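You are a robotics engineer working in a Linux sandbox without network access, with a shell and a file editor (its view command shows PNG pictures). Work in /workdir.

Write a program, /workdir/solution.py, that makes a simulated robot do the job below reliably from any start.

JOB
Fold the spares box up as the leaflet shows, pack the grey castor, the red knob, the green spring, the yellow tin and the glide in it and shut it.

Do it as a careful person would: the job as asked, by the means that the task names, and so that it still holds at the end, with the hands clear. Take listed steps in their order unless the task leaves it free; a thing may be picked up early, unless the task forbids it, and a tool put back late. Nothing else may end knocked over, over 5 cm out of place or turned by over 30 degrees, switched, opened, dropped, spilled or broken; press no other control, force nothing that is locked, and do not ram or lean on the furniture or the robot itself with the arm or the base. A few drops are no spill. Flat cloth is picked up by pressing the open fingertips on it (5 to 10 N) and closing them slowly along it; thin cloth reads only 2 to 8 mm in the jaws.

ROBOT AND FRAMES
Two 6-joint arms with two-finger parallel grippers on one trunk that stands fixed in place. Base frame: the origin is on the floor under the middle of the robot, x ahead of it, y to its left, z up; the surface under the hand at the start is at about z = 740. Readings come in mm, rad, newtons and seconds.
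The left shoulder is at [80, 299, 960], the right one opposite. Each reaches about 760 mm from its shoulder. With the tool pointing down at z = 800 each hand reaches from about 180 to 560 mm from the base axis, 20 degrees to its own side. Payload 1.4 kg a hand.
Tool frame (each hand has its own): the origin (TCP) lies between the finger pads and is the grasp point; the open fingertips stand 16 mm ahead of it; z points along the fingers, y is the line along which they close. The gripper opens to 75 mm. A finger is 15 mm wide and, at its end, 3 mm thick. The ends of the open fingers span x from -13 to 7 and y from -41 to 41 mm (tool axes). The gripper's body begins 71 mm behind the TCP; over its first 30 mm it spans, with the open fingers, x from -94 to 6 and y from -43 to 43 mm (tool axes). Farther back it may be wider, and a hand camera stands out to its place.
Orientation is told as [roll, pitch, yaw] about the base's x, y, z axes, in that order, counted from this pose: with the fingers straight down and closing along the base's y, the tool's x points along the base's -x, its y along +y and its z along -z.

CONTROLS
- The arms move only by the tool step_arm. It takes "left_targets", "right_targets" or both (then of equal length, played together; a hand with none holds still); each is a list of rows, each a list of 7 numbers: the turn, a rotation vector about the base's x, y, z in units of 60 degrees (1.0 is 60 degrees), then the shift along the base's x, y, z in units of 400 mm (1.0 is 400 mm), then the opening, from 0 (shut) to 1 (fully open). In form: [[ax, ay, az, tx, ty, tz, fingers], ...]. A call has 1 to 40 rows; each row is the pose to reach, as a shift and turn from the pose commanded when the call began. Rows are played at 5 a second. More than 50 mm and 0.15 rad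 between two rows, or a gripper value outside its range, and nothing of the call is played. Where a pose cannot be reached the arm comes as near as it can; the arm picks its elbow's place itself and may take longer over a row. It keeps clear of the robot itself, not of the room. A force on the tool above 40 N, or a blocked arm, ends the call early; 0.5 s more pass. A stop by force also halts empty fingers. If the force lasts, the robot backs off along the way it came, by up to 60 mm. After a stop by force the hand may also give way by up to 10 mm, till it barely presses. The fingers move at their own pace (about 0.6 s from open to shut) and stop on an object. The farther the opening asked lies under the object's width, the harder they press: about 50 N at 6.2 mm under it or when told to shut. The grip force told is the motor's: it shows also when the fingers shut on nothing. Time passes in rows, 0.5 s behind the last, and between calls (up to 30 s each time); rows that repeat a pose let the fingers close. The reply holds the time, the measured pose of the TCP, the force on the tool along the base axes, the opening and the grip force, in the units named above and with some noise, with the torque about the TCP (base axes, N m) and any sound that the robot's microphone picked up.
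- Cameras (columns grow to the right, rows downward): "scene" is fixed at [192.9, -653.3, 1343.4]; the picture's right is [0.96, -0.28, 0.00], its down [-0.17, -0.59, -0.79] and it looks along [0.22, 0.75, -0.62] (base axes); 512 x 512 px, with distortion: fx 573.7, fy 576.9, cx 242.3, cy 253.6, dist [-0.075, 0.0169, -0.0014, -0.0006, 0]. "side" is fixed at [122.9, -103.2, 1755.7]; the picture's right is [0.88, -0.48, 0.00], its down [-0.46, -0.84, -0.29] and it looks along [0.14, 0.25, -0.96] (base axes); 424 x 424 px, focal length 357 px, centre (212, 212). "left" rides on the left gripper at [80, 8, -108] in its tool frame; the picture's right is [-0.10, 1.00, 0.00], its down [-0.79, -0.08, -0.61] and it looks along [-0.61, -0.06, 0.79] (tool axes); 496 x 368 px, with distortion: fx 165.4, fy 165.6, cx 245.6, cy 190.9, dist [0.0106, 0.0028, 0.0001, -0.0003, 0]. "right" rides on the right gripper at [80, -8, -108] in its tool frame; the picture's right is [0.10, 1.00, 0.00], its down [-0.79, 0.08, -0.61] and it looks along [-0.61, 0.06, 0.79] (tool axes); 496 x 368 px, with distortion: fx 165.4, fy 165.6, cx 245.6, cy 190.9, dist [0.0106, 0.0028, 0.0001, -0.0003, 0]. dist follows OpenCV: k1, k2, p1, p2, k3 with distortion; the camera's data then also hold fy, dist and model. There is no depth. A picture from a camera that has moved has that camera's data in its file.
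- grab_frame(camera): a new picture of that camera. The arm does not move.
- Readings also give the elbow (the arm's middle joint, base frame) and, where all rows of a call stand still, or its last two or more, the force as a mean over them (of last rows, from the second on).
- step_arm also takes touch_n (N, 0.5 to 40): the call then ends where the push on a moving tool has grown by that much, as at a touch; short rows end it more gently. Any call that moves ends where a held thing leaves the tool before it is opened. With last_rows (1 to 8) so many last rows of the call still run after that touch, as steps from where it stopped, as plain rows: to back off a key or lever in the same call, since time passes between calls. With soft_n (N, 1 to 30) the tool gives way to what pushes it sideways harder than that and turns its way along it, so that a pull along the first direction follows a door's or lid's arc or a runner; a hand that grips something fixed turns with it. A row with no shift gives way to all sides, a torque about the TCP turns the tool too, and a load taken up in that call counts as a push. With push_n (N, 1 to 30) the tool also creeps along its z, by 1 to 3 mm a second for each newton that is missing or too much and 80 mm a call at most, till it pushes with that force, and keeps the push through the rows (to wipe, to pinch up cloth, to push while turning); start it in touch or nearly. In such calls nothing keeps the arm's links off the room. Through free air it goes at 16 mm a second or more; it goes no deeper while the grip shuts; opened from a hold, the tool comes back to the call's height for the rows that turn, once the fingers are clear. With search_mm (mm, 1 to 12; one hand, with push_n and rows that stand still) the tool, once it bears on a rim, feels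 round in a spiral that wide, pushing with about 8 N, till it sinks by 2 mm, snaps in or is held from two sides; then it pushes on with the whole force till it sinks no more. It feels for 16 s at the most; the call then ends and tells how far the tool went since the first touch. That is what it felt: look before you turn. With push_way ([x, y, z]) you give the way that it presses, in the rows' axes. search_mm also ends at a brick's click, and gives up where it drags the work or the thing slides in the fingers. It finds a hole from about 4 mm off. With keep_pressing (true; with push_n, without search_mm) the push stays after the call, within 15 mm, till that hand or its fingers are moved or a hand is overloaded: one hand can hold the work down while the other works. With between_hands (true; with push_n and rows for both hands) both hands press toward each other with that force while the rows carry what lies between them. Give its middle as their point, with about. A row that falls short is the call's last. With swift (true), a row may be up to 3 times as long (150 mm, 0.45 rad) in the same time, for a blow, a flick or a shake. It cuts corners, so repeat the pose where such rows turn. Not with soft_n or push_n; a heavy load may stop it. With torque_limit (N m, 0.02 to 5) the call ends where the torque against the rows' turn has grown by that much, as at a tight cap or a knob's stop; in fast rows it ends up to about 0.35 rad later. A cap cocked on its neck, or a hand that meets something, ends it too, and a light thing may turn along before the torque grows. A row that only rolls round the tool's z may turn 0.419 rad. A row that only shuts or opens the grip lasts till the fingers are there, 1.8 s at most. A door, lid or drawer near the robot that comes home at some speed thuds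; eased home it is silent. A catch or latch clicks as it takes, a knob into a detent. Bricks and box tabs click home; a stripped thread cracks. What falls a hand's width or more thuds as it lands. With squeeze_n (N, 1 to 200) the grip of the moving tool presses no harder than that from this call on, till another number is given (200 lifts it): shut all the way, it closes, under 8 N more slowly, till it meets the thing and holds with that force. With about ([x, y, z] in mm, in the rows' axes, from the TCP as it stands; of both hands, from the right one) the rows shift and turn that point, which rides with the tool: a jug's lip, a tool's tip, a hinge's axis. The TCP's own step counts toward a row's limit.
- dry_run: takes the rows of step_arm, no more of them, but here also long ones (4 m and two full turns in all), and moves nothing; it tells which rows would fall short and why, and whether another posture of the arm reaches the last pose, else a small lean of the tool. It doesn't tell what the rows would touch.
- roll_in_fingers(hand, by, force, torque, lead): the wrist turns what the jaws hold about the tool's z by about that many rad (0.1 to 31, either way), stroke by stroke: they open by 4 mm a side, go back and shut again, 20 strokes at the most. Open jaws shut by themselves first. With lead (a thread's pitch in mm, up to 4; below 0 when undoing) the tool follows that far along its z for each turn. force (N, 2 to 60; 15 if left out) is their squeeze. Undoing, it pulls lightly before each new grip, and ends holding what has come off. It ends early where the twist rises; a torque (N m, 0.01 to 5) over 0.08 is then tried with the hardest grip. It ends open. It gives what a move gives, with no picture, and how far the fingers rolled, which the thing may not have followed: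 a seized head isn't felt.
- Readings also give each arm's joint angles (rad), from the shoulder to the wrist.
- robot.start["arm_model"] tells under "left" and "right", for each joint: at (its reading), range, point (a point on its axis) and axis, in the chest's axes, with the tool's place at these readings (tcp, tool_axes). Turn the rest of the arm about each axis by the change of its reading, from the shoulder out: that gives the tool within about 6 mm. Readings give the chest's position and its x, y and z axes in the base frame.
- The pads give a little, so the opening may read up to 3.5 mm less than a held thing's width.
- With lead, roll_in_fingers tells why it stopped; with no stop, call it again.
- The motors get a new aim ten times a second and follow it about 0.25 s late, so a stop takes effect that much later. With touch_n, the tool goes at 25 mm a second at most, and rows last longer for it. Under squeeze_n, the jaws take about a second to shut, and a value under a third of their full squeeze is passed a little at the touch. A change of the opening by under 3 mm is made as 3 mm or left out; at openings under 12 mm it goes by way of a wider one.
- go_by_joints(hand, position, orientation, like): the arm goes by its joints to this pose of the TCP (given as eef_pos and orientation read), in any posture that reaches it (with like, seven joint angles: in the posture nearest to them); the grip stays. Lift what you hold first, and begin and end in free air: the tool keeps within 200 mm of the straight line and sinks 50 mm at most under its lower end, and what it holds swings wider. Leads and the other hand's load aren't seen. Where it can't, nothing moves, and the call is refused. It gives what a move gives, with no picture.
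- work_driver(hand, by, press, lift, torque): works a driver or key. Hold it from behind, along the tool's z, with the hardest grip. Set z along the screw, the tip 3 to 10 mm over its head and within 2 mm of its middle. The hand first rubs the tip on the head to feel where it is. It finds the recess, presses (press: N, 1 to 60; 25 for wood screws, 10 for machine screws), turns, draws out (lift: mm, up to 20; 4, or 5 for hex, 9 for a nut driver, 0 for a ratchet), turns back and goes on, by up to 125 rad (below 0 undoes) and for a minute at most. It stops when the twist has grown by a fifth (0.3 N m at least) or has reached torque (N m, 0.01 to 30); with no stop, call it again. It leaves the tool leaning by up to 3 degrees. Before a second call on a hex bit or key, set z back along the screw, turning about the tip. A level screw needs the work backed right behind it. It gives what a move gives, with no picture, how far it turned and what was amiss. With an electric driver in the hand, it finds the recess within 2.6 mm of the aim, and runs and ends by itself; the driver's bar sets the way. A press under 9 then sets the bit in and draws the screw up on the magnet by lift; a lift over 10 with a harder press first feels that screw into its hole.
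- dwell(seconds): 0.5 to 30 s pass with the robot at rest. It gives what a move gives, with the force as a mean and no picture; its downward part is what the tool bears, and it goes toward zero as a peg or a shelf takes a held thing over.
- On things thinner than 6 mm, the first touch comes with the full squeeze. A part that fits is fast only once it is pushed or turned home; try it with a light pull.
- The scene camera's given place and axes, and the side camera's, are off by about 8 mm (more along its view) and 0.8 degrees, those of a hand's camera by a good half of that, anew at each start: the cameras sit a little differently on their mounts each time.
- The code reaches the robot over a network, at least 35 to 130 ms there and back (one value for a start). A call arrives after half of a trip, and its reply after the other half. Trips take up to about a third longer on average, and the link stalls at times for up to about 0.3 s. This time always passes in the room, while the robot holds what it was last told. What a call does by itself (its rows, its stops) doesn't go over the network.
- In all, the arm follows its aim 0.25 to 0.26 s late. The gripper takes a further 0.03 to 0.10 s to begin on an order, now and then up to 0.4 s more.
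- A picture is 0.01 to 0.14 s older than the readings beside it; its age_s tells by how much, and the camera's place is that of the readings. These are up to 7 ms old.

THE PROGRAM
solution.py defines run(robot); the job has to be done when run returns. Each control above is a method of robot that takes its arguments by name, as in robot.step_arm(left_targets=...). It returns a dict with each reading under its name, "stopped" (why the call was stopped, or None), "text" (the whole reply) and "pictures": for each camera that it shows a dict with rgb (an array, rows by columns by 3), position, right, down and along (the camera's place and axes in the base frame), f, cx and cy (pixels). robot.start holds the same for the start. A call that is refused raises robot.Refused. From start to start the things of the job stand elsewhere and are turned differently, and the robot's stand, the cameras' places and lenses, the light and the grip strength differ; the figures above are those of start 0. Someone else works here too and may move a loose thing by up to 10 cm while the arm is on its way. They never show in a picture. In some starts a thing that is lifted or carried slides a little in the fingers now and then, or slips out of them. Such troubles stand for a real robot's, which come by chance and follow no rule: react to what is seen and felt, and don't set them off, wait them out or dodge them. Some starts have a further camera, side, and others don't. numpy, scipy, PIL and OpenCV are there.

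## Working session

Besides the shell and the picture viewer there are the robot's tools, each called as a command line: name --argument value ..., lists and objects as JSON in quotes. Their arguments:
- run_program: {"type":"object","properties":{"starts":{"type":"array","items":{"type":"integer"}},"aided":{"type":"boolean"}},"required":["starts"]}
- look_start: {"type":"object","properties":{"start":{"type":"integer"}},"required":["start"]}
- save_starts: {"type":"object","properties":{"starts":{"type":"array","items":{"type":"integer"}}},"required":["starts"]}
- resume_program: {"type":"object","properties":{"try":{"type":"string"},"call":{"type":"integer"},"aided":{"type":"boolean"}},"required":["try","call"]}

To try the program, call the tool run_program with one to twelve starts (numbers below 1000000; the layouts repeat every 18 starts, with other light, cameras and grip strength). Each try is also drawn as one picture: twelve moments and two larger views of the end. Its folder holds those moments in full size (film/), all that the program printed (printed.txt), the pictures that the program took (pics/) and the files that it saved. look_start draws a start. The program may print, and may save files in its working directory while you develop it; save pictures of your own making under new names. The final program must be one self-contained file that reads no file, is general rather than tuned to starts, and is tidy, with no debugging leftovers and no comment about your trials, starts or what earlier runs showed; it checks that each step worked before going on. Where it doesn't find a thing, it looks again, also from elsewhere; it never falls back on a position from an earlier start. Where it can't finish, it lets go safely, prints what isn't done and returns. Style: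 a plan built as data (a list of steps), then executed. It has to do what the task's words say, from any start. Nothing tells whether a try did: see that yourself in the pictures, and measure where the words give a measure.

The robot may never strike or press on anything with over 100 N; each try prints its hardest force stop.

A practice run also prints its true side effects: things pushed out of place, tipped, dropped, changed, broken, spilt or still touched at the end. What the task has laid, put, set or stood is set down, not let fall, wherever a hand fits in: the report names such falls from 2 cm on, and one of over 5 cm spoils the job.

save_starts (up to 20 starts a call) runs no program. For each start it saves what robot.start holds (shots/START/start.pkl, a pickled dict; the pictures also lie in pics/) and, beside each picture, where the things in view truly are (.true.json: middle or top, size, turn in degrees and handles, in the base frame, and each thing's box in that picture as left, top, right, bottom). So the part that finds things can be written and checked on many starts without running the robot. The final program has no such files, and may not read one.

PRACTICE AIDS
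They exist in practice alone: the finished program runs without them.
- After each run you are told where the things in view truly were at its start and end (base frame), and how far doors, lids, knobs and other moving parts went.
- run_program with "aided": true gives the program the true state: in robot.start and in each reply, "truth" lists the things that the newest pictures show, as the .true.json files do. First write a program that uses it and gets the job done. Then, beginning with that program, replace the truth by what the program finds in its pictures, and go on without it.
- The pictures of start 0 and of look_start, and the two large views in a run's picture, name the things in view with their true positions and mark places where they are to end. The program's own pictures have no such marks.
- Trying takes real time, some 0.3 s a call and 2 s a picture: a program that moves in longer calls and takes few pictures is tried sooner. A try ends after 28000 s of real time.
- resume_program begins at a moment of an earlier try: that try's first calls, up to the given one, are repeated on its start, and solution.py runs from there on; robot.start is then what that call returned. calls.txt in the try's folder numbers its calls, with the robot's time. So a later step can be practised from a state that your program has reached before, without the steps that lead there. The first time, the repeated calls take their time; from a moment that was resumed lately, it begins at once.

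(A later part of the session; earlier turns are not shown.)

```bash
cd /workdir; ls; ls src dev tmp runs; wc -l src/* dev/*.py; cat src/a_base.py
```

```text
dev
pics
runs
shots
solution.py
src
start0
tmp
dev:
__pycache__
core.py
exp1.py
kin.py
lib.py
ops.py
shape.py
vis.py

runs:
002_start0
003_start0
004_start0
005_start3
006_start6
007_start13
008_start13
009_start13
010_start13
011_start13
012_start13
012_start3
013_start13
014_start13
015_start13
016_start13
017_start13
018_start13
019_start13

src:
a_base.py
b_arm.py

tmp:
a.png
an.py
cal1.py
cal2.py
cal3.py
cal4.py
cal5.py
cal6.py
cal7.py
cal8.py
cal9.py
dry.py
fits.pkl
g.py
geo.py
kin0.py
leaf.png
leaf.py
m0.png
m1.png
m2.png
mont.py
mos.png
rect.py
top.py
truth.py
  176 src/a_base.py
  202 src/b_arm.py
  176 dev/core.py
   28 dev/exp1.py
   39 dev/kin.py
  103 dev/lib.py
   25 dev/ops.py
   14 dev/shape.py
  116 dev/vis.py
  879 total
"""Folds the spares box as its leaflet shows, packs the five spares and shuts it.

Lengths are mm, forces N, angles of creases degrees. The box frame has its origin on the table
under the middle of the base, x towards a side wall and y towards the lid.
"""
import itertools
from dataclasses import dataclass, field

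import cv2
import numpy as np
from scipy.spatial.transform import Rotation

TABLE = 740.0
UP = np.array([0.0, 0.0, 1.0])
rad = np.radians


class Trouble(Exception):
    """A step did not go as planned."""


# ---------------------------------------------------------------- geometry

def spin(axis, angle):
    """Rotation(s) about the x (0), y (1) or z (2) axis."""
    c, s = np.cos(angle), np.sin(angle)
    i, j = (axis + 1) % 3, (axis + 2) % 3
    R = np.zeros(np.shape(angle) + (3, 3))
    R[..., axis, axis] = 1
    R[..., i, i], R[..., i, j], R[..., j, i], R[..., j, j] = c, -s, s, c
    return R


def turn(vector):
    return cv2.Rodrigues(np.array(vector, float))[0]


def rotvec(R):
    return Rotation.from_matrix(R).as_rotvec()


def vec(x, y, z):
    return np.stack(np.broadcast_arrays(x, y, z), -1).astype(float)


def times(R, v):
    return (R @ np.asarray(v, float)[..., None])[..., 0]


def rigid(R=np.eye(3), p=(0, 0, 0)):
    T = np.zeros(np.broadcast_shapes(R.shape[:-2], np.shape(p)[:-1]) + (4, 4))
    T[..., :3, :3], T[..., :3, 3], T[..., 3, 3] = R, p, 1
    return T


def shift(x, y, z):
    return rigid(p=vec(x, y, z))


def apply(T, points):
    return times(T[..., :3, :3], points) + T[..., :3, 3]


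def inverse(T):
    R = np.swapaxes(T[..., :3, :3], -1, -2)
    return rigid(R, -times(R, T[..., :3, 3]))


def nudge(x):
    return rigid(turn(x[3:6]), x[:3])


def gap(A, B):
    """Distance and angle between two poses."""
    return np.linalg.norm(B[:3, 3] - A[:3, 3]), np.linalg.norm(rotvec(B[:3, :3] @ A[:3, :3].T))


def blend(A, B, u):
    R = turn(u * rotvec(B[:3, :3] @ A[:3, :3].T)) @ A[:3, :3]
    return rigid(R, A[:3, 3] + u * (B[:3, 3] - A[:3, 3]))


def wrap(angle):
    return (angle + np.pi) % (2 * np.pi) - np.pi


def grid(*axes):
    return np.array(list(itertools.product(*axes)), float)


# ---------------------------------------------------------------- the blank

HALF = 1.5  # half the thickness of the card


@dataclass
class Panel:
    """A convex piece of card; it lies `way` from its crease, which is `offset` from the origin."""
    parent: str
    way: tuple
    offset: float
    corners: np.ndarray

    def __post_init__(self):
        V = np.array(self.corners, float)
        if np.sum(V[:, 0] * np.roll(V[:, 1], -1) - V[:, 1] * np.roll(V[:, 0], -1)) < 0:
            V = V[::-1]
        self.corners = V
        sides = np.roll(V, -1, 0) - V
        lengths = np.hypot(*sides.T)
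        sides = sides / lengths[:, None]
        normals = vec(sides[:, 1], -sides[:, 0], 0)
        self.planes = np.vstack([[0, 0, 1, HALF], [0, 0, -1, HALF],
                                 np.c_[normals, np.sum(normals[:, :2] * V, 1)]])
        self.edge_points = np.array([[*(a + d * t), z, *d, 0] for a, d, n in zip(V, sides, lengths)
                                     for t in np.arange(min(5, n / 2), n - 1, 6) for z in (HALF, -HALF)])
        self.width = (V @ self.way).max() - self.offset
        self.length = np.ptp(V @ self.way[::-1])


def make_panels():
    def band(x0, y0, x1, y1):
        return [(x0, y0), (x1, y1), (-x1, y1), (-x0, y0)]

    panels = {'base': Panel('', (0, 0), 0, band(96.6, -76.5, 96.6, 76.5)),
              'front': Panel('base', (0, -1), 76.5, band(96.6, -76.5, 96.6, -129.5)),
              'top': Panel('front', (0, -1), 129.5, band(93.8, -129.5, 93.8, -136.6)),
              'inner': Panel('top', (0, -1), 136.6, band(93.8, -136.6, 90.9, -189.2)),
              'back': Panel('base', (0, 1), 76.5, band(96.6, 76.5, 96.6, 129.5)),
              'lid': Panel('back', (0, 1), 129.5, band(92.9, 129.5, 92.9, 273.4)),
              'flap': Panel('lid', (0, 1), 272.5, band(87.2, 273.4, 75.4, 317.2))}
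    tab = np.array([(36, -189.2), (36, -192.1), (68, -192.1), (68, -189.2)])
    side = np.array([(96.6, -73.3), (149.8, -73.3), (149.8, 73.3), (96.6, 73.3)])
    ear = np.array([(99.5, 73.3), (147.9, 73.3), (147.9, 113.9), (138, 133.7), (99.5, 133.7)])
    wing = np.array([(92.9, 135.5), (107, 141.3), (122, 157.7), (137, 185.3), (137, 248.7), (92.9, 266.2)])
    for s, name in ((1, 'right '), (-1, 'left ')):
        panels[name + 'tab'] = Panel('inner', (0, -1), 189.2, tab * [s, 1])
        panels[name + 'side'] = Panel('base', (s, 0), 96.6, side * [s, 1])
        panels[name + 'back ear'] = Panel(name + 'side', (0, 1), 73.3, ear * [s, 1])
        panels[name + 'front ear'] = Panel(name + 'side', (0, -1), 73.3, ear * [s, -1])
        panels[name + 'wing'] = Panel('lid', (s, 0), 92, wing * [s, 1])
    return panels


PANELS = make_panels()
CREASES = [name for name in PANELS if name != 'base' and not name.endswith('tab')]


def panel_frames(folds):
    """For each panel, the map from the flat blank (z = 0 in mid card) to the box frame."""
    frames = {'base': shift(0, 0, HALF)}
    for name, panel in list(PANELS.items())[1:]:
        x, y = panel.way
        hinge = vec(x, y, 0) * panel.offset
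        R = turn(vec(y, -x, 0) * rad(folds.get(name, 0.0)))
        frames[name] = frames[panel.parent] @ rigid(R, hinge - R @ hinge)
    return frames


def crease_frame(name):
    """On the flat blank: origin on the panel's crease, x along the panel, z up."""
    x = vec(*PANELS[name].way, 0)
    return rigid(np.c_[x, np.cross(UP, x), UP], x * PANELS[name].offset)


def rest_after(fold):
    """The angle that a crease springs back to."""
    return max(0.0, 0.59 * (fold - 15.5))


def crease_moment(name, angle, before=0.0):
    """N mm to hold a crease at these angles; `before` is the farthest it has been folded."""
    fresh = np.minimum(0.11 * angle, 1.5 + 0.0116 * angle)
    rest = rest_after(before)
    again = (1.5 + 0.0116 * before) * (angle - rest) / max(before - rest, 15)
    return PANELS[name].length * np.maximum(0, np.where(angle < before, again, fresh))
```

```bash
cd /workdir; cat src/b_arm.py
```

```text
from a_base import *
# ---------------------------------------------------------------- the arms

DOWN = np.diag([-1.0, 1.0, -1.0])
LOWEST = np.array([-2.583, -1.536, 0.38, -1.536, 0.035, -2.059])
HIGHEST = np.array([3.019, 2.059, 3.054, 1.536, 3.107, 2.059])
STIFFNESS = np.array([75, 72, 75, 21, 18, 15.0])      # N m / rad of the servos
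DRAG = np.array([3.5, 10, 7, 5, 6, 6]) * 1e-3         # rad by which friction makes a joint trail
FLEX = np.array([1, 1.2, 0.5, 5, 7, 3]) * 1e-3        # rad / N m that the encoders do not see
PLAY = np.array([2.6, 0.6, 0, 0, 1, 0.7]) * 1e-3      # rad of backlash
LINK_WEIGHTS = np.array([0, 1.4, 1, 0.45, 0.4, 0.75]) * 9.81
TIP = np.array([0, 0, 16.0])
OPEN = 75.0


def chain(side, q):
    """Points on the six joint axes, the axes, and the tool's pose. side: 1 left, -1 right."""
    q = np.moveaxis(q, -1, 0)
    A0 = spin(2, q[0])
    A1 = A0 @ spin(1, q[1])
    A2 = A1 @ spin(1, q[2] - np.pi / 2)
    A3 = A2 @ spin(1, q[3] - np.pi / 2)
    A4 = A3 @ spin(0, np.pi / 2 - q[4])
    A5 = A4 @ spin(2, -q[5])
    steps = [0 * A0[..., 0] + [60, -300, 960], A0 @ [20, 0, 0], A1 @ [0, 0, 264], A2 @ [245, 0, 60],
             A3 @ [0, 0, -74], 0 * A0[..., 0], A5 @ [-44, 0, -166.3]]
    mirror = np.array([1, -side, 1])
    points = np.cumsum(np.stack(steps, -2), -2) * mirror
    axes = np.stack([A0[..., 2], A0[..., 1], A0[..., 1], A0[..., 1], -A3[..., 0], -A4[..., 2]], -2)
    R = A5 @ DOWN * np.outer(mirror, mirror)
    return points[..., :6, :], axes * mirror * -side, rigid(R, points[..., 6, :])


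def joints_of(side, T):
    """Joint angles for tool pose(s); beyond its reach the elbow comes out over-stretched."""
    mirror = np.array([1, -side, 1])
    M = T[..., :3, :3] * np.outer(mirror, mirror) @ DOWN
    wrist = T[..., :3, 3] * mirror + M @ [44, 0, 166.3] - [60, -300, 960]
    q0 = np.arctan2(wrist[..., 1], wrist[..., 0])
    N = spin(2, -q0) @ M
    pitch = np.arctan2(N[..., 0, 2], N[..., 2, 2])
    out = np.hypot(wrist[..., 0], wrist[..., 1]) - 20 + 74 * np.sin(pitch)
    up = wrist[..., 2] + 74 * np.cos(pitch)
    upper, fore = 264.0, np.hypot(245, 60)
    cosine = (out ** 2 + up ** 2 - upper ** 2 - fore ** 2) / (2 * upper * fore)
    bend = np.arccos(np.clip(cosine, -1, 1))
    q1 = np.arctan2(out, up) - np.arctan2(fore * np.sin(bend), upper + fore * np.cos(bend))
    q2 = bend + np.arctan2(60, 245) - np.maximum(cosine - 1, 0)
    return np.stack([q0, q1, q2, pitch - q1 - q2 + np.pi, np.arccos(np.clip(-N[..., 1, 2], -1, 1)),
                     -np.arctan2(N[..., 1, 0], N[..., 1, 1])], -1)


def joint_room(q):
    return np.minimum(q - LOWEST, HIGHEST - q).min(-1)


def hand(yaw, lean_x=0.0, lean_y=0.0):
    """Tool orientation: fingers down, turned by yaw, then their tips swung towards +x and +y."""
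    return spin(1, -rad(lean_x)) @ spin(0, rad(lean_y)) @ spin(2, rad(yaw)) @ DOWN


def place(R, point, at=TIP):
    """The tool pose with orientation R that has the tool's point `at` at `point`."""
    return rigid(R, np.asarray(point, float) - times(R, at))


class Arm:
    """Turns true poses and wanted forces into rows for a soft arm with calibration errors.

    The calibration holds six joint offsets, the camera's mount and the pose of the arm's foot.
    """

    def __init__(self, name, reply, calibration):
        self.name, self.side = name, 1 if name == 'left' else -1
        self.calibration = calibration
        self.heading = np.zeros(6)
        self.at = TIP
        self.read(reply)
        self.opening = self.width
        self.restart()

    def read(self, reply):
        R = Rotation.from_euler('xyz', reply[self.name + '_orientation']).as_matrix() @ DOWN
        self.told = rigid(R, reply[self.name + '_eef_pos'])
        self.force = np.array(reply[self.name + '_force'], float)
        self.width = float(reply[self.name + '_width'])

    def restart(self):
        """Take the measured pose as the commanded one."""
        self.rows, self.push = [], np.zeros(6)
        self.aim = self.last_row = self.told
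        self.plan = self.pose()
        self.q = self.joints(self.plan)

    def foot(self, calibration):
        centre = np.array([60, 300 * self.side, 960.0])
        R = turn(calibration[15:18])
        return rigid(R, centre + calibration[12:15] - R @ centre)

    def joints(self, T):
        return joints_of(self.side, inverse(self.foot(self.calibration)) @ T)

    def yielding(self, q, push, at):
        """What the joints give unseen under weight and push, and the torques of the push."""
        P, Z, T = chain(self.side, q)
        lever = apply(T, at)[..., None, :] - P
        torque = np.sum(np.cross(Z, lever) * push[..., None, :3] + Z * push[..., None, 3:], -1) * 1e-3
        centres = (P + P[..., [0, 2, 3, 4, 4, 5], :]) / 2
        centres[..., 5, :] += 70 * Z[..., 5, :]
        carried = np.triu(np.ones((6, 6))) * LINK_WEIGHTS
        moment = carried @ centres - P * carried.sum(1)[:, None]
        weight = (moment[..., 0] * Z[..., 1] - moment[..., 1] * Z[..., 0]) * 1e-3
        return FLEX * (weight - torque) - PLAY * np.clip(self.heading + torque / 0.3, -1, 1), torque

    def aim_joints(self, q, push, at):
        give, torque = self.yielding(q, push, at)
        return q - self.calibration[:6] - give + torque / STIFFNESS

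    def bent_joints(self):
        q = joints_of(self.side, self.told)
        return q + self.yielding(q, self.push, self.at)[0]

    def pose(self, calibration=None, bent=None):
        """Where the tool truly is."""
        calibration = self.calibration if calibration is None else calibration
        bent = self.bent_joints() if bent is None else bent
        return self.foot(calibration) @ chain(self.side, bent + calibration[:6])[2]

    def add(self, q, push):
        self.heading = np.clip(self.heading + 3 * (q - self.q) / DRAG, -1, 1)
        aim = self.aim_joints(q, push, self.at) + DRAG * self.heading
        if joint_room(aim) < -0.03:
            raise Trouble(f'the {self.name} arm cannot reach')
        T = chain(self.side, aim)[2]
        distance, angle = gap(self.last_row, T)
        n = int(max(distance / 48, angle / 0.145)) + 1
        self.rows += [(blend(self.last_row, T, k / n), self.opening) for k in range(1, n + 1)]
        self.last_row, self.q = T, q

    def go(self, T, push=(), opening=None, at=None, step=30.0):
        """Queue a straight move of the tool's point `at`, ending with this force and torque there."""
        push = np.r_[push, np.zeros(6 - len(push))]
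        self.opening = self.opening if opening is None else opening
        self.at = self.at if at is None else at
        point = rigid(p=self.at)
        distance, angle = gap(self.plan @ point, T @ point)
        n = int(max(distance / step, angle / 0.12, np.linalg.norm((push - self.push)[:3]) / 4.5)) + 1
        for u in np.arange(1, n + 1) / n:
            pose = blend(self.plan @ point, T @ point, u) @ inverse(point)
            self.add(self.joints(pose), self.push + u * (push - self.push))
        self.plan, self.push = T, push
        return self

    def swing(self, path):
        """Queue a free move through these joint angles."""
        self.push = np.zeros(6)
        for q in path:
            self.add(q, self.push)
        self.plan = self.foot(self.calibration) @ chain(self.side, self.q)[2]
        return self

    def wait(self, rows=1, opening=None):
        self.opening = self.opening if opening is None else opening
        self.rows += [(self.last_row, self.opening)] * rows
        return self

    def rise(self, height):
        return self.go(self.plan).go(shift(0, 0, height) @ self.plan)


def beads(a, b, n):
    return np.linspace(a, b, n)


def finger_beads():
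    """Spheres (x, y, z, radius) that fill one shut finger, from its tip up."""
    rows = []
    for depth, n in ((2, 2), (11, 3), (23, 4), (38, 5), (56, 5), (74, 5)):
        radius = (3.5 + depth * np.interp(np.linspace(0, 1, n), [0, 0.35, 1], [0.1, 0.27, 0.12])) / 2
        x = np.linspace(7 - radius[0], -8 - 1.08 * depth + radius[-1], n)
        rows.append(np.c_[x, radius, np.full(n, 16 - depth), radius])
    return np.vstack(rows)


FINGER = finger_beads()
BODY = np.vstack([beads((-12, -26, -88, 22), (-76, -26, -88, 22), 3), beads((-12, 26, -88, 22), (-76, 26, -88, 22), 3),
                  beads((-44, 0, -115, 33), (-44, 0, -175, 33), 3), beads((10, 0, -125, 14), (86, 0, -116, 20), 4)])
TIP_BEADS = np.flatnonzero(np.tile(FINGER[:, 2] > 0, 2))
PAD_BEADS = np.flatnonzero(np.tile(FINGER[:, 2] > -45, 2))
RADII = np.r_[FINGER[:, 3], FINGER[:, 3], BODY[:, 3], [36] * 2, [38] * 8]


def arm_beads(side, q, opening):
    """Centres of the spheres (RADII) that fill fingers, hand, wrist and forearm."""
    P, Z, T = chain(side, q)
    finger = FINGER[:, :3] + vec(0, np.asarray(opening)[..., None] / 2, 0)
    tool = T[..., None, :, :]
    elbow, fore, wrist = (P[..., k:k + 1, :] for k in (2, 3, 4))
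    forward = Z[..., 4:5, :] * side
    return np.concatenate([apply(tool, finger), apply(tool, finger * [1, -1, 1]), apply(tool, BODY[:, :3]),
                           wrist + forward * [[45], [70]], wrist + (fore - wrist) * [[0.55], [1]],
                           fore + (elbow - fore) * np.linspace(0.15, 1, 6)[:, None]], -2)
```

```bash
cd /workdir; cat dev/vis.py; cat dev/core.py; cat dev/ops.py; cat tmp/mont.py; cat tmp/truth.py
```

```text
import numpy as np, cv2
from scipy.spatial.transform import Rotation as Rot
from kin import *
HALF=1.5
def mirrored(half): return half+[(-x,y) for x,y in half[::-1]]
def make_panels():
    P={'base':(None,(0,0),0,mirrored([(96.6,-76.5),(96.6,76.5)])),
       'front':('base',(0,-1),76.5,mirrored([(96.6,-129.5),(96.6,-76.5)])),
       'top':('front',(0,-1),129.5,mirrored([(93.8,-136.6),(93.8,-129.5)])),
       'inner':('top',(0,-1),136.6,mirrored([(90.9,-189.2),(93.8,-136.6)])),
       'back':('base',(0,1),76.5,mirrored([(96.6,76.5),(96.6,129.5)])),
       'lid':('back',(0,1),129.5,mirrored([(92.9,129.5),(92.9,273.4)])),
       'flap':('lid',(0,1),272.5,mirrored([(87.2,273.4),(75.4,317.2)]))}
    for s,n in ((1,'+'),(-1,'-')):
        flip=lambda V,t=1:[(s*x,t*y) for x,y in V]
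        P['tab'+n]=('inner',(0,-1),189.2,flip([(36,-189.2),(36,-192.1),(68,-192.1),(68,-189.2)]))
        P['side'+n]=('base',(s,0),96.6,flip([(96.6,-73.3),(149.8,-73.3),(149.8,73.3),(96.6,73.3)]))
        for t,m in ((1,'back ear'),(-1,'front ear')):
            P[m+n]=('side'+n,(0,t),73.3,flip([(99.5,73.3),(147.9,73.3),(147.9,113.9),(138,133.7),(99.5,133.7)],t))
        P['wing'+n]=('lid',(s,0),92,flip([(92.9,135.5),(107,141.3),(122,157.7),(137,185.3),(137,248.7),(92.9,266.2)]))
    return P
PANELS=make_panels()
def rigid(R=np.eye(3),p=(0,0,0)):
    T=np.eye(4);T[:3,:3]=R;T[:3,3]=p;return T
def apply(T,P): return np.asarray(P,float)@T[:3,:3].T+T[:3,3]
def inverse(T): return rigid(T[:3,:3].T,-T[:3,:3].T@T[:3,3])
def turn(v):
    v=np.asarray(v,float);return cv2.Rodrigues(v)[0]
def panel_frames(angles):
    T={}
    for name,(parent,way,dist,_) in PANELS.items():
        if parent is None: T[name]=np.eye(4);continue
        h=np.array([*way,0.])*dist;R=turn(np.array([way[1],-way[0],0.])*np.radians(angles.get(name,0.)))
        T[name]=T[parent]@rigid(R,h-R@h)
    return T
def outline(name):
    V=np.array(PANELS[name][3],float)
    return V if np.sum(V[:,0]*np.roll(V[:,1],-1)-V[:,1]*np.roll(V[:,0],-1))>0 else V[::-1]
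def prism(name):
    V=outline(name);E=np.roll(V,-1,0)-V;N=np.c_[E[:,1],-E[:,0]]/np.hypot(*E.T)[:,None]
    return np.vstack([[0,0,1,HALF],[0,0,-1,HALF],np.c_[N,0*N[:,0],np.sum(N*V,1)]])
def edge_samples(name,step=6):
    V=outline(name);out=[]
    for a,b in zip(V,np.roll(V,-1,0)):
        L=np.hypot(*(b-a));n=max(1,int((L-4)/step))
        for u in (np.arange(n)+.5)/n:
            p=a+(b-a)*(2+u*(L-4))/L
            out+=[[*p,z,*(b-a)/L,0] for z in (HALF,-HALF)]
    return np.array(out)
PRISMS={n:prism(n) for n in PANELS};SAMPLES={n:edge_samples(n) for n in PANELS}
class Lens:
    def __init__(s,pic):
        s.f=np.array([pic['f'],pic.get('fy',pic['f'])]);s.c=np.array([pic['cx'],pic['cy']]);s.k=np.array(pic.get('dist',np.zeros(5)),float)
        s.size=np.array(pic['rgb'].shape[1::-1])
        U,_,V=np.linalg.svd(np.c_[pic['right'],pic['down'],pic['along']]);s.pose=rigid(U@V,pic['position'])
    def warp(s,n):
        x,y=n[...,0],n[...,1];r=np.minimum(x*x+y*y,6.);k1,k2,p1,p2,k3=s.k;g=1+r*(k1+r*(k2+r*k3))
        return np.stack([x*g+2*p1*x*y+p2*(r+2*x*x),y*g+p1*(r+2*y*y)+2*p2*x*y],-1)
    def pixels(s,P): return s.warp(P[...,:2]/np.maximum(P[...,2:],1.))*s.f+s.c
    def rays(s,uv):
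        d=(np.asarray(uv,float)-s.c)/s.f;n=d.copy()
        for _ in range(5): n=n+d-s.warp(n)
        return np.concatenate([n,np.ones_like(n[...,:1])],-1)
def cast(frames,rays):
    """frames: panel->camera. first face met by each ray: depth, panel no., normal"""
    depth=np.full(len(rays),np.inf);who=np.full(len(rays),-1);normal=np.zeros((len(rays),3))
    for i,(name,T) in enumerate(frames.items()):
        N=PRISMS[name][:,:3]@T[:3,:3].T;d=PRISMS[name][:,3]+N@T[:3,3]
        den=rays@N.T;t=d/np.where(abs(den)<1e-9,1e-9,den)
        tin=np.where(den<0,t,-np.inf);f=tin.argmax(1);tin=tin.max(1);tout=np.where(den>=0,t,np.inf).min(1)
        hit=(tin<tout)&(tin>0)&(tin<depth);depth[hit]=tin[hit];who[hit]=i;normal[hit]=N[f[hit]]
    return depth,who,normal
def sample(img,uv):
    uv=uv.astype(np.float32);sh=uv.shape[:-1];uv=uv.reshape(sh[0],-1,2)
    return cv2.remap(img,uv[...,0],uv[...,1],cv2.INTER_LINEAR,borderMode=cv2.BORDER_REPLICATE).reshape(*sh,*img.shape[2:])
def silhouette(lens,frames):
    who=np.concatenate([np.full(len(SAMPLES[n]),i) for i,n in enumerate(frames)]);S=np.vstack([SAMPLES[n] for n in frames])
    P=np.vstack([apply(T,SAMPLES[n][:,:3]) for n,T in frames.items()]);D=np.vstack([SAMPLES[n][:,3:]@T[:3,:3].T for n,T in frames.items()])
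    uv=lens.pixels(P);t=lens.pixels(P+D)-uv;l=np.hypot(*t.T)
    ok=(P[:,2]>25)&(uv>6).all(1)&(uv<lens.size-7).all(1)&(l*P[:,2]/lens.f[0]>.25)
    who,S,P,uv,t=who[ok],S[ok],P[ok],uv[ok],t[ok]/l[ok,None];n=np.c_[t[:,1],-t[:,0]]
    hit=np.array([cast(frames,lens.rays(uv+n*k))[1]>=0 for k in (-5,-2.5,-.15,.15,2.5,5)])
    a=hit[:3].all(0)&~hit[3:].any(0);b=hit[3:].all(0)&~hit[:3].any(0);n[b]*=-1;ok=a|b
    return who[ok],S[ok,:3],uv[ok],n[ok]
def find_edges(img,uv,n,span):
    span=np.broadcast_to(span,len(uv))[:,None];top=np.ceil(span.max());k=np.arange(-top-3,top+4.);t=np.c_[-n[:,1],n[:,0]]
    C=np.mean([sample(img,uv[:,None]+t[:,None]*j+n[:,None]*k[:,None]) for j in (-1.2,0,1.2)],0)
    u=C[...,0]-C[...,2];g=(u[:,:-4]+u[:,1:-3]*1.5-u[:,3:-1]*1.5-u[:,4:])/2.5
    a,b=C[:,:-6],C[:,6:];ch=lambda c:(c[...,0]-c[...,2])/(c[...,0]+c[...,2]+10)
    m=g[:,1:-1];good=(m>=g[:,:-2])&(m>g[:,2:])&(m>12)&(ch(a)>.09)&(ch(b)<ch(a)-.12)&(ch(b)<.08)&(b[...,2]>a[...,2]*1.08)
    sc=np.where(good&(abs(k[3:-3])<=span),np.minimum(m,45)*np.exp(-.7*(k[3:-3]/span)**2),0);j=sc.argmax(1);i=np.arange(len(uv))
    l,c,r=g[i,j],g[i,j+1],g[i,j+2]
    return k[3+j]+np.clip(.5*(l-r)/np.minimum(l-2*c+r,-1e-6),-.5,.5),sc.max(1)>0
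def draw(pic,frames,scale=2,marks=()):
    lens=Lens(pic);im=cv2.resize(pic['rgb'][...,::-1].copy(),None,fx=scale,fy=scale,interpolation=cv2.INTER_CUBIC)
    for n,T in frames.items():
        P=apply(T,edge_samples(n,3)[:,:3]);P=P[P[:,2]>20]
        if not len(P): continue
        P=P[cast(frames,P/P[:,2:])[0]>P[:,2]-1]
        for u in lens.pixels(P): cv2.circle(im,tuple(np.clip(np.round((u+.5)*scale-.5),-9999,9999).astype(int)),0,(255,0,0),-1)
    for u in marks: cv2.circle(im,tuple(np.round((u+.5)*scale-.5).astype(int)),1,(0,255,0),-1)
    return im
def nudge(x): return rigid(turn(x[3:6]),x[:3])
def fit_camera(pic,box,angles={},spans=(24,16,10,6,4,3,3),prior=(8,.08),start=None):
    lens=Lens(pic);img=pic['rgb'].astype(np.float32);F=panel_frames(angles);x=np.zeros(6);W=np.diag(1/np.repeat(prior,3)**2)
    pose=lens.pose if start is None else start
    for span in spans:
        T=inverse(pose@nudge(x))@box
        who,S,uv,n=silhouette(lens,{k:T@v for k,v in F.items()})
        d,ok=find_edges(img,uv,n,span);who,S,n=who[ok],S[ok],n[ok];seen=uv[ok]+n*d[ok,None]
        Fs=np.array(list(F.values()))[who];B=np.einsum('nij,nj->ni',Fs[:,:3,:3],S)+Fs[:,:3,3]
        res=lambda x:np.sum((lens.pixels(apply(inverse(pose@nudge(x))@box,B))-seen)*n,1)
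        for s in (span/2,span/4,max(.6,span/8)):
            r=res(x);J=np.array([(res(x+e)-r)/e.sum() for e in np.diag([.01]*3+[1e-4]*3)]).T;w=1/(1+(r/s)**2)/s**2
            H=J.T@(J*w[:,None])*.2+W;x=x-np.linalg.solve(H,J.T@(w*r)*.2+W@x)
    return pose@nudge(x),dict(r=res(x),seen=seen,who=who,S=S,n=n,H=H,total=len(ok))
from vis import *
import pickle,os,time
TABLE=740.
KP=np.array([75,72,75,21,18,15.]);DRAG=np.array([3.5,10,7,5,6,6.])*1e-3
SAG=np.array([1.,1.1,.3,5,6,3])*1e-3;PLAY=np.array([2.6,.6,0,0,1,.7])*1e-3
CAL_SD=np.array([.01,.012,.015,.035,.03,.05,4,4,5,.008,.008,.008,5,5,5,.008,.008,.003])
CAL_0=np.array([0,-.011,.012,0,0,0,0,0,0,0,0,0,0,0,-2,0,-.014,0.])
HINGES=[n for n in PANELS if n!='base' and not n.startswith('tab')]
def rotvec(R): return Rot.from_matrix(R).as_rotvec()
def blend(A,B,u): return rigid(turn(rotvec(B[:3,:3]@A[:3,:3].T)*u)@A[:3,:3],A[:3,3]+(B[:3,3]-A[:3,3])*u)
def gap(A,B): return np.linalg.norm(A[:3,3]-B[:3,3]),np.linalg.norm(rotvec(B[:3,:3]@A[:3,:3].T))
def links(q):
    H=np.pi/2;A=rz(q[0]);p=np.array([60.,-300,960]);P=[p];Z=[A[:,2]]
    p=p+A@[20,0,0];P.append(p);Z.append(A[:,1])
    A=A@ry(q[1]);p=p+A@[0,0,264];P.append(p);Z.append(A[:,1])
    A=A@ry(q[2]-H);p=p+A@[245,0,60];P.append(p);Z.append(A[:,1])
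    A=A@ry(q[3]-H);p=p+A@[0,0,-74];P.append(p);Z.append(-A[:,0])
    A=A@rx(H-q[4]);P.append(p);Z.append(-A[:,2])
    return np.array(P),np.array(Z)
def weight(q):
    P,Z=links(q);C=np.array([P[0],(P[1]+P[2])/2,(P[2]+P[3])/2,(P[3]+P[4])/2,P[4],P[4]+70*Z[5]]);m=np.array([0,1.4,1,.45,.4,.75])*9.81e-3
    M=np.cumsum(m[::-1])[::-1];S=np.cumsum((C*m[:,None])[::-1],0)[::-1]-P*M[:,None]
    return S[:,0]*Z[:,1]-S[:,1]*Z[:,0]
def pose_of(side,q): p,R=fk(side,q);return rigid(R,p)
def joints_of(side,T): return ik(side,T[:3,3],T[:3,:3])
class Unreachable(Exception): pass
class Arm:
    def __init__(s,name,reply,cal):
        s.name=name;s.side=1 if name=='left' else -1;s.cal=cal;s.way=np.zeros(6);s.push=np.zeros(6);s.at=np.array([0,0,16.]);s.g=75.
        s.read(reply);s.aim=s.tail=s.told.copy();s.rows=[];s.plan=s.pose();s.last_q=s.q
    def read(s,r):
        n=s.name;s.told=rigid(Rot.from_euler('xyz',r[n+'_orientation']).as_matrix()@DOWN,r[n+'_eef_pos'])
        s.q=joints_of(s.side,s.told)
        if s.q is None: s.q=np.delete(np.array(r[n+'_joint angles'],float),2)
        s.force=np.array(r.get(n+'_mean force',r[n+'_force']));s.width=r[n+'_width']
    def stand(s,cal):
        c=np.array([60,300*s.side,960.]);R=turn(cal[15:18]);return rigid(R,c+cal[12:15]-R@c)
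    def effort(s,q,T,push):
        m=MIRROR if s.side>0 else np.eye(3);P,Z=links(q)
        return (np.cross(Z,m@apply(T,s.at)-P)@(m@push[:3])-s.side*Z@(m@push[3:]))*1e-3
    def slack(s,q,T,push):
        tau=s.effort(q,T,push);return SAG*(weight(q)-tau)-PLAY*np.clip(s.way+tau/.3,-1,1),tau
    def pose(s,cal=None,give=None):
        cal=s.cal if cal is None else cal;give=s.slack(s.q,s.told,s.push)[0] if give is None else give
        return s.stand(cal)@pose_of(s.side,s.q+cal[:6]+give)
    def joints(s,T):
        q=joints_of(s.side,inverse(s.stand(s.cal))@T)
        return None if q is None else q-s.cal[:6]
    def to(s,T,push=(0,0,0),g=None,step=30,at=None,turn_step=.11,twist=(0,0,0)):
        push=np.r_[push,twist].astype(float);s.g=s.g if g is None else g
        if at is not None: s.at=np.array(at,float)
        d,a=gap(s.plan,T);n=int(max(d/step,a/turn_step,np.linalg.norm((push-s.push)[:3])/5))+1;off=rigid(np.eye(3),s.at)
        for u in np.arange(1,n+1)/n:
            Tu=blend(s.plan@off,T@off,u)@inverse(off);q=s.joints(Tu)
            if margin(q)<0: raise Unreachable(f'{s.name} {Tu[:3,3]} {q}')
            s.way=np.clip(s.way+(q-s.last_q)*3/DRAG,-1,1);s.last_q=q
            give,tau=s.slack(q,Tu,s.push+(push-s.push)*u);aim=pose_of(s.side,q-give+tau/KP+DRAG*s.way)
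            d,a=gap(s.tail,aim);m=int(max(d/48,a/.145))+1
            s.rows+=[(blend(s.tail,aim,k/m),s.g) for k in range(1,m+1)];s.tail=aim
        s.plan,s.push=T,push;return s
    def resync(s): s.aim=s.tail=s.told.copy();s.push=np.zeros(6);s.plan=s.pose();s.last_q=s.q
    def wait(s,n=1): s.rows+=[(s.tail,s.g)]*n;return s
    def tip(s,at=None): return apply(s.pose(),s.at if at is None else at)
def fingertip(gray,u,v,r=14):
    u,v=int(u),int(v);W=gray[v-r:v+r+8,u-r:u+r+1];bg=np.median(W[:r//2]);fg=np.percentile(W[-8:],15)
    if bg<fg*1.5+10: return None
    n,lab=cv2.connectedComponents((W<(bg+fg)/2).astype(np.uint8));F=(lab==np.bincount(lab[-1],minlength=n)[1:].argmax()+1).astype(np.uint8)
    M=cv2.dilate(F,np.ones((5,5)));t=np.flatnonzero(F.any(1))[0]
    if not 4<t<len(W)-9: return None
    ring=cv2.dilate(M,np.ones((5,5)))>M;ring[t+8:]=False;bg=np.median(W[ring]);core=cv2.erode(F,np.ones((3,3)))[t+4:t+9]>0
    if np.std(W[ring])>.08*bg or not core.any(): return None
    A=np.clip((bg-W)/(bg-np.median(W[t+4:t+9][core])),0,1)*M;w=A.sum(1);v0=np.interp(2.,np.maximum.accumulate(w[:t+6]),np.arange(t+6));c=A@np.arange(2*r+1)/np.maximum(w,1e-6)
    return np.array([u-r+np.mean(np.interp(v0+np.arange(2,6),np.arange(len(c)),c)),v-r+v0])
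MOUNT={'left':rigid(turn([-.4967,-.5469,1.6024]),[79.8,7.7,-107.7]),'right':rigid(turn([-.5342,-.4843,1.4156]),[79.8,-7.7,-107.7])}
TIPS=np.array([[6,-40,16.5],[6,40,16.5]])
class Bot:
    def __init__(s,robot):
        s.robot=robot;s.calls=0;n=3+len(HINGES)
        s.x=np.r_[np.zeros(n),CAL_0,CAL_0,np.zeros(6)];s.P=np.diag(np.r_[np.ones(3),np.full(n-3,.2),CAL_SD,CAL_SD,np.ones(6)]**2)
        s.slot={'left':np.arange(n,n+18),'right':np.arange(n+18,n+36)}
        s.L=Arm('left',robot.start,CAL_0);s.R=Arm('right',robot.start,CAL_0);s.arms=(s.L,s.R);s.truth={}
    def call(s,name,**kw):
        r=getattr(s.robot,name)(**kw);s.calls+=1;s.reply=r
        if name!='grab_frame':
            for a in s.arms: a.read(r)
        return r
    def run(s,**kw):
        for a in s.arms:
            if a.rows: a.wait(0)
        n=max(len(a.rows) for a in s.arms);r=None
        for k in range(0,n,40):
            args={};ends={}
            for a in s.arms:
                if len(a.rows)<=k: continue
                seg=[a.rows[min(i,len(a.rows)-1)] for i in range(k,min(n,k+40))]
                args[a.name+'_targets']=[[*rotvec(T[:3,:3]@a.aim[:3,:3].T)/(np.pi/3),*(T[:3,3]-a.aim[:3,3])/400,g/75] for T,g in seg];ends[a]=seg[-1][0]
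            r=s.call('step_arm',**args,**kw)
            for a,T in ends.items(): a.aim=T
            extra=[l for l in r['text'].split('\n') if not l.startswith(('time_s','left_','right_','chest','left joints allow','right joints allow'))]
            if extra or r['stopped']: print('   !!',s.calls,r['stopped'],extra)
            if r['stopped'] or 'out of reach' in r['text']:
                for a in ends: a.resync()
                break
        for a in s.arms: a.rows=[]
        return r
    def box(s,x=None):
        x=s.x if x is None else x;return rigid(rz(x[2]),[x[0],x[1],TABLE])
    def angles(s,x=None): return dict(zip(HINGES,(s.x if x is None else x)[3:]))
    def expect(s,i,value,sd):
        s.x[i]=value;s.P[i,:]=0;s.P[:,i]=0;s.P[i,i]=np.square(sd)
    def bent(s,name,value,sd): s.expect(3+HINGES.index(name),value,sd)
    def loosen(s,mm=2): s.P[[0,1,2],[0,1,2]]+=np.array([mm,mm,mm/150])**2
    def look(s,a):
        r=s.call('grab_frame',camera=a.name);pic=r['pictures'][a.name];s.truth={t['name']:t for t in r.get('truth',[])}
        lens=Lens(pic);img=pic['rgb'].astype(np.float32);I=s.slot[a.name];N=np.arange(len(s.x)-6,len(s.x));s.expect(N,0,[.7]*3+[.002]*3)
        mount=MOUNT[a.name];a.told=lens.pose@inverse(mount);a.q=joints_of(a.side,a.told);give=a.slack(a.q,a.told,a.push)[0]
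        if a.width>74:
            uv=lens.pixels(apply(inverse(mount),TIPS))
            for T,u in zip(TIPS,uv):
                seen=fingertip(img.mean(2),*u)
                if seen is None: continue
                h=lambda x:lens.pixels(apply(inverse(mount@nudge(x[I[6:12]])),T));e=seen-h(s.x);J=np.zeros((2,len(s.x)))
                for i in I[6:12]: d=np.eye(len(s.x))[i]*1e-4;J[:,i]=(h(s.x+d)-h(s.x))/1e-4
                S=J@s.P@J.T+np.eye(2)*.5**2
                if e@np.linalg.solve(S,e)<14: K=s.P@J.T@np.linalg.inv(S);s.x=s.x+K@e;s.P=s.P-K@S@K.T
        camera=lambda x:a.pose(x[I],give)@mount@nudge(x[I[6:12]])@nudge(x[N])
        view=lambda x:inverse(camera(x))@s.box(x)@rigid(np.eye(3),[0,0,HALF])
        x0=s.x.copy();x=x0.copy();W=np.linalg.inv(s.P);C=s.P;n_ang=len(HINGES);rigid_part=[0,1,2,*I,*N]
        for it in range(7):
            F=panel_frames(s.angles(x));V=view(x)
            who,S,uv,n=silhouette(lens,{k:V@T for k,T in F.items()})
            if len(uv)<8: break
            def points(F): Fs=np.array(list(F.values()))[who];return np.einsum('nij,nj->ni',Fs[:,:3,:3],S)+Fs[:,:3,3]
            B=points(F);J=np.zeros((len(uv),len(x)))
            for i in rigid_part: d=np.eye(len(x))[i]*1e-5;J[:,i]=np.sum((lens.pixels(apply(view(x+d),B))-uv)*n,1)/1e-5
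            for i in range(3,3+n_ang): d=np.eye(len(x))[i]*1e-3;J[:,i]=np.sum((lens.pixels(apply(V,points(panel_frames(s.angles(x+d)))))-uv)*n,1)/1e-3
            sd=lambda C:np.sqrt(np.sum((J@C)*J,1))
            span=np.clip(2.5*np.maximum(sd(s.P)*.6**it,sd(C)),3,28)
            d,ok=find_edges(img,uv,n,span);Jo,d,span=J[ok],d[ok],span[ok];dx=np.zeros(len(x))
            for k in (2,3,5):
                sg=np.maximum(span/k,.6);w=.2/sg**2/(1+((d-Jo@dx)/sg)**2)**1.5
                H=W+Jo.T@(Jo*w[:,None]);dx=np.linalg.solve(H,Jo.T@(w*d)-W@(x-x0))
            x=x+dx;C=np.linalg.inv(H);s.fit=(int(np.sum(abs(d-Jo@dx)<1)),len(d),len(ok));s.marks=uv[ok]+n[ok]*d[:,None]
        s.x,s.P=x,(C+C.T)/2
        for b in s.arms: b.cal=s.x[s.slot[b.name]]
        s.shot=(pic,view(x));s.cam=camera(x)
        if os.environ.get('DRAW','1')=='1': cv2.imwrite(f'v{s.calls:03d}.jpg',draw(pic,{k:view(x)@T for k,T in panel_frames(s.angles()).items()},2,s.marks))
        return pic
    def true(s,*cams):
        T=dict(s.truth)
        for c in cams: T.update({t['name']:t for t in s.call('grab_frame',camera=c).get('truth',[])})
        s.truth={};b=T.get('spares box',{})
        return ' '.join(map(str,[*b.get('centre',[]),b.get('yaw'),b.get('tilt'),*[f"{k[11:].replace('left ','-').replace('right ','+')}={t['now']}" for k,t in sorted(T.items()) if k.startswith('spares') and 'now' in t and abs(t['now'])>=.4]]))
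    def save(s):
        r,s.robot=s.robot,None;pickle.dump(s,open(f'state{s.calls}.pkl','wb'));s.robot=r;print('saved',s.calls)
def resume(robot,run,call):
    import glob
    s=pickle.load(open(glob.glob(f'/workdir/runs/{run}*/state{call}.pkl')[0],'rb'));s.robot=robot;return s
def hand(yaw,lx=0,ly=0):
    return turn(np.radians([ly,-lx,0]))@rz(np.radians(yaw))@DOWN
def place(R,p,at=(0,0,16)): return rigid(R,np.array(p,float)-R@np.array(at,float))

def calibrate(B):
    c=B.x[:2].copy()
    for k,(dx,dy,z,yaw,lx,ly) in enumerate([(-30,170,880,0,0,0),(-80,190,840,-50,0,-15),(-60,200,820,10,20,0)]):
        for a in B.arms:
            a.to(place(hand(yaw*a.side,lx,ly*a.side),[c[0]+dx,c[1]+dy*a.side,z]),step=40).wait(2)
        B.run()
        for a in B.arms: B.look(a)
def begin(robot):
    B=Bot(robot)
    b=[t for t in robot.start['truth'] if t['name']=='spares box'][0]
    B.expect([0,1,2],[*b['centre'][:2],np.radians(b['yaw'])],[3,3,.01])
    calibrate(B)
    for a in B.arms: a.to(place(hand(0),[330,260*a.side,880]),step=40)
    B.run();B.save();return B
from core import *
rad=np.radians
def flap_frame(name,along):
    """x outward, z up, origin on the card's top at the crease"""
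    _,way,dist,_=PANELS[name];x=np.array([*way,0.]);y=np.cross([0,0,1],x)
    return rigid(np.c_[x,y,[0,0,1]],x*dist+abs(y)*along+[0,0,3])
NAME={'side-':'left side','side+':'right side','wing-':'left lid wing','wing+':'right lid wing','flap':'lid flap'}
WIDTH={'side':53.2,'wing':45.,'flap':44.7}
def crack(B,a,name,along,flip,lean=0,Pz=30,top=28,log=print):
    Lw=WIDTH[name[:4]];d=75-Lw-5;F=B.box()@flap_frame(name,along);M=F[:3,:3]
    def put(th,g,z=0,down=0,inward=0,lift=0,ask=None,**kw):
        at=np.array([0,-flip*g/2,16.]);R=ry(-rad(th))@rx(rad(lean))@hand(-90*flip)
        if lean: at[0]=5 if lean*flip<0 else -7
        a.to(F@place(R,[-d,0,z],at),at=at,push=M@[-inward,0,-down],twist=M@[0,-lift*g,0],g=g if ask is None else ask,**kw)
    def info(s): log(s,apply(inverse(F),a.tip((0,-flip*a.width/2,16))),a.width,M.T@a.force,B.true(a.name))
    put(-3,75,45,step=40);a.wait(1);B.run();B.look(a);F=B.box()@flap_frame(name,along);M=F[:3,:3]
    put(-3,75,6,step=10);put(-3,75,0,8,lift=-3,step=3);put(-3,75,0,Pz,lift=-3);B.run()
    g=d+Lw;put(-3,g,0,Pz,3,-3,ask=g-9);a.wait(4);B.run(squeeze_n=11);info('shut')
    for th in np.linspace(-3,top,9)[1:]:
        k=min(1,(th+3)/16);put(th,g,0,Pz-3*k,3+6*k,4*k,ask=g-14)
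    a.wait(1);r=B.run();info('top')
    put(top,75,0,Pz);a.wait(1);put(0,75,0,0);put(0,75,60);B.run(squeeze_n=200);info('end');B.loosen(2)
def hold(B,a,X,Y,R,P=28,z=3):
    W=B.box();a.to(W@place(R,[X,Y,z+70]),g=0,at=(0,0,16),step=40).to(W@place(R,[X,Y,z+6]),step=20).to(W@place(R,[X,Y,z]),push=(0,0,-6),step=3).to(a.plan,push=(0,0,-P))
def lift(a,h=70): a.to(a.plan).to(rigid(np.eye(3),[0,0,h])@a.plan)
import sys,cv2,glob,numpy as np
# mont.py run cam idx,idx.. [x0,y0,x1,y1] [scale] [cols]
run=sorted(glob.glob(f'/workdir/runs/{sys.argv[1]}*'))[-1];fs=sorted(glob.glob(f'{run}/pics/*_{sys.argv[2]}.png'),key=lambda f:int(f.split('/')[-1].split('_')[0]))
print(len(fs))
idx=[int(i) for i in sys.argv[3].split(',')] if sys.argv[3]!='all' else range(len(fs))
c=[int(i) for i in sys.argv[4].split(',')] if len(sys.argv)>4 and sys.argv[4]!='-' else [0,0,999,999]
s=float(sys.argv[5]) if len(sys.argv)>5 else 1;n=int(sys.argv[6]) if len(sys.argv)>6 else 3
ims=[]
for i in idx:
    im=cv2.resize(cv2.imread(fs[i])[c[1]:c[3],c[0]:c[2]],None,fx=s,fy=s,interpolation=cv2.INTER_CUBIC if s>1 else cv2.INTER_AREA)
    im=((im/255.)**.8*255).astype('u1')
    cv2.putText(im,f"{i}:"+fs[i].split('/')[-1][:-4],(5,15),0,.5,(0,255,0),1);ims.append(im)
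while len(ims)%n: ims.append(ims[0]*0)
cv2.imwrite('/workdir/tmp/a.png',np.vstack([np.hstack(ims[k:k+n]) for k in range(0,len(ims),n)]))
import json,glob
def truth(i):
    T={}
    for f in glob.glob(f'/workdir/shots/{i}/pics/*.true.json'):
        for t in json.load(open(f))['things']:
            T[t['name']]=t
    return T
```

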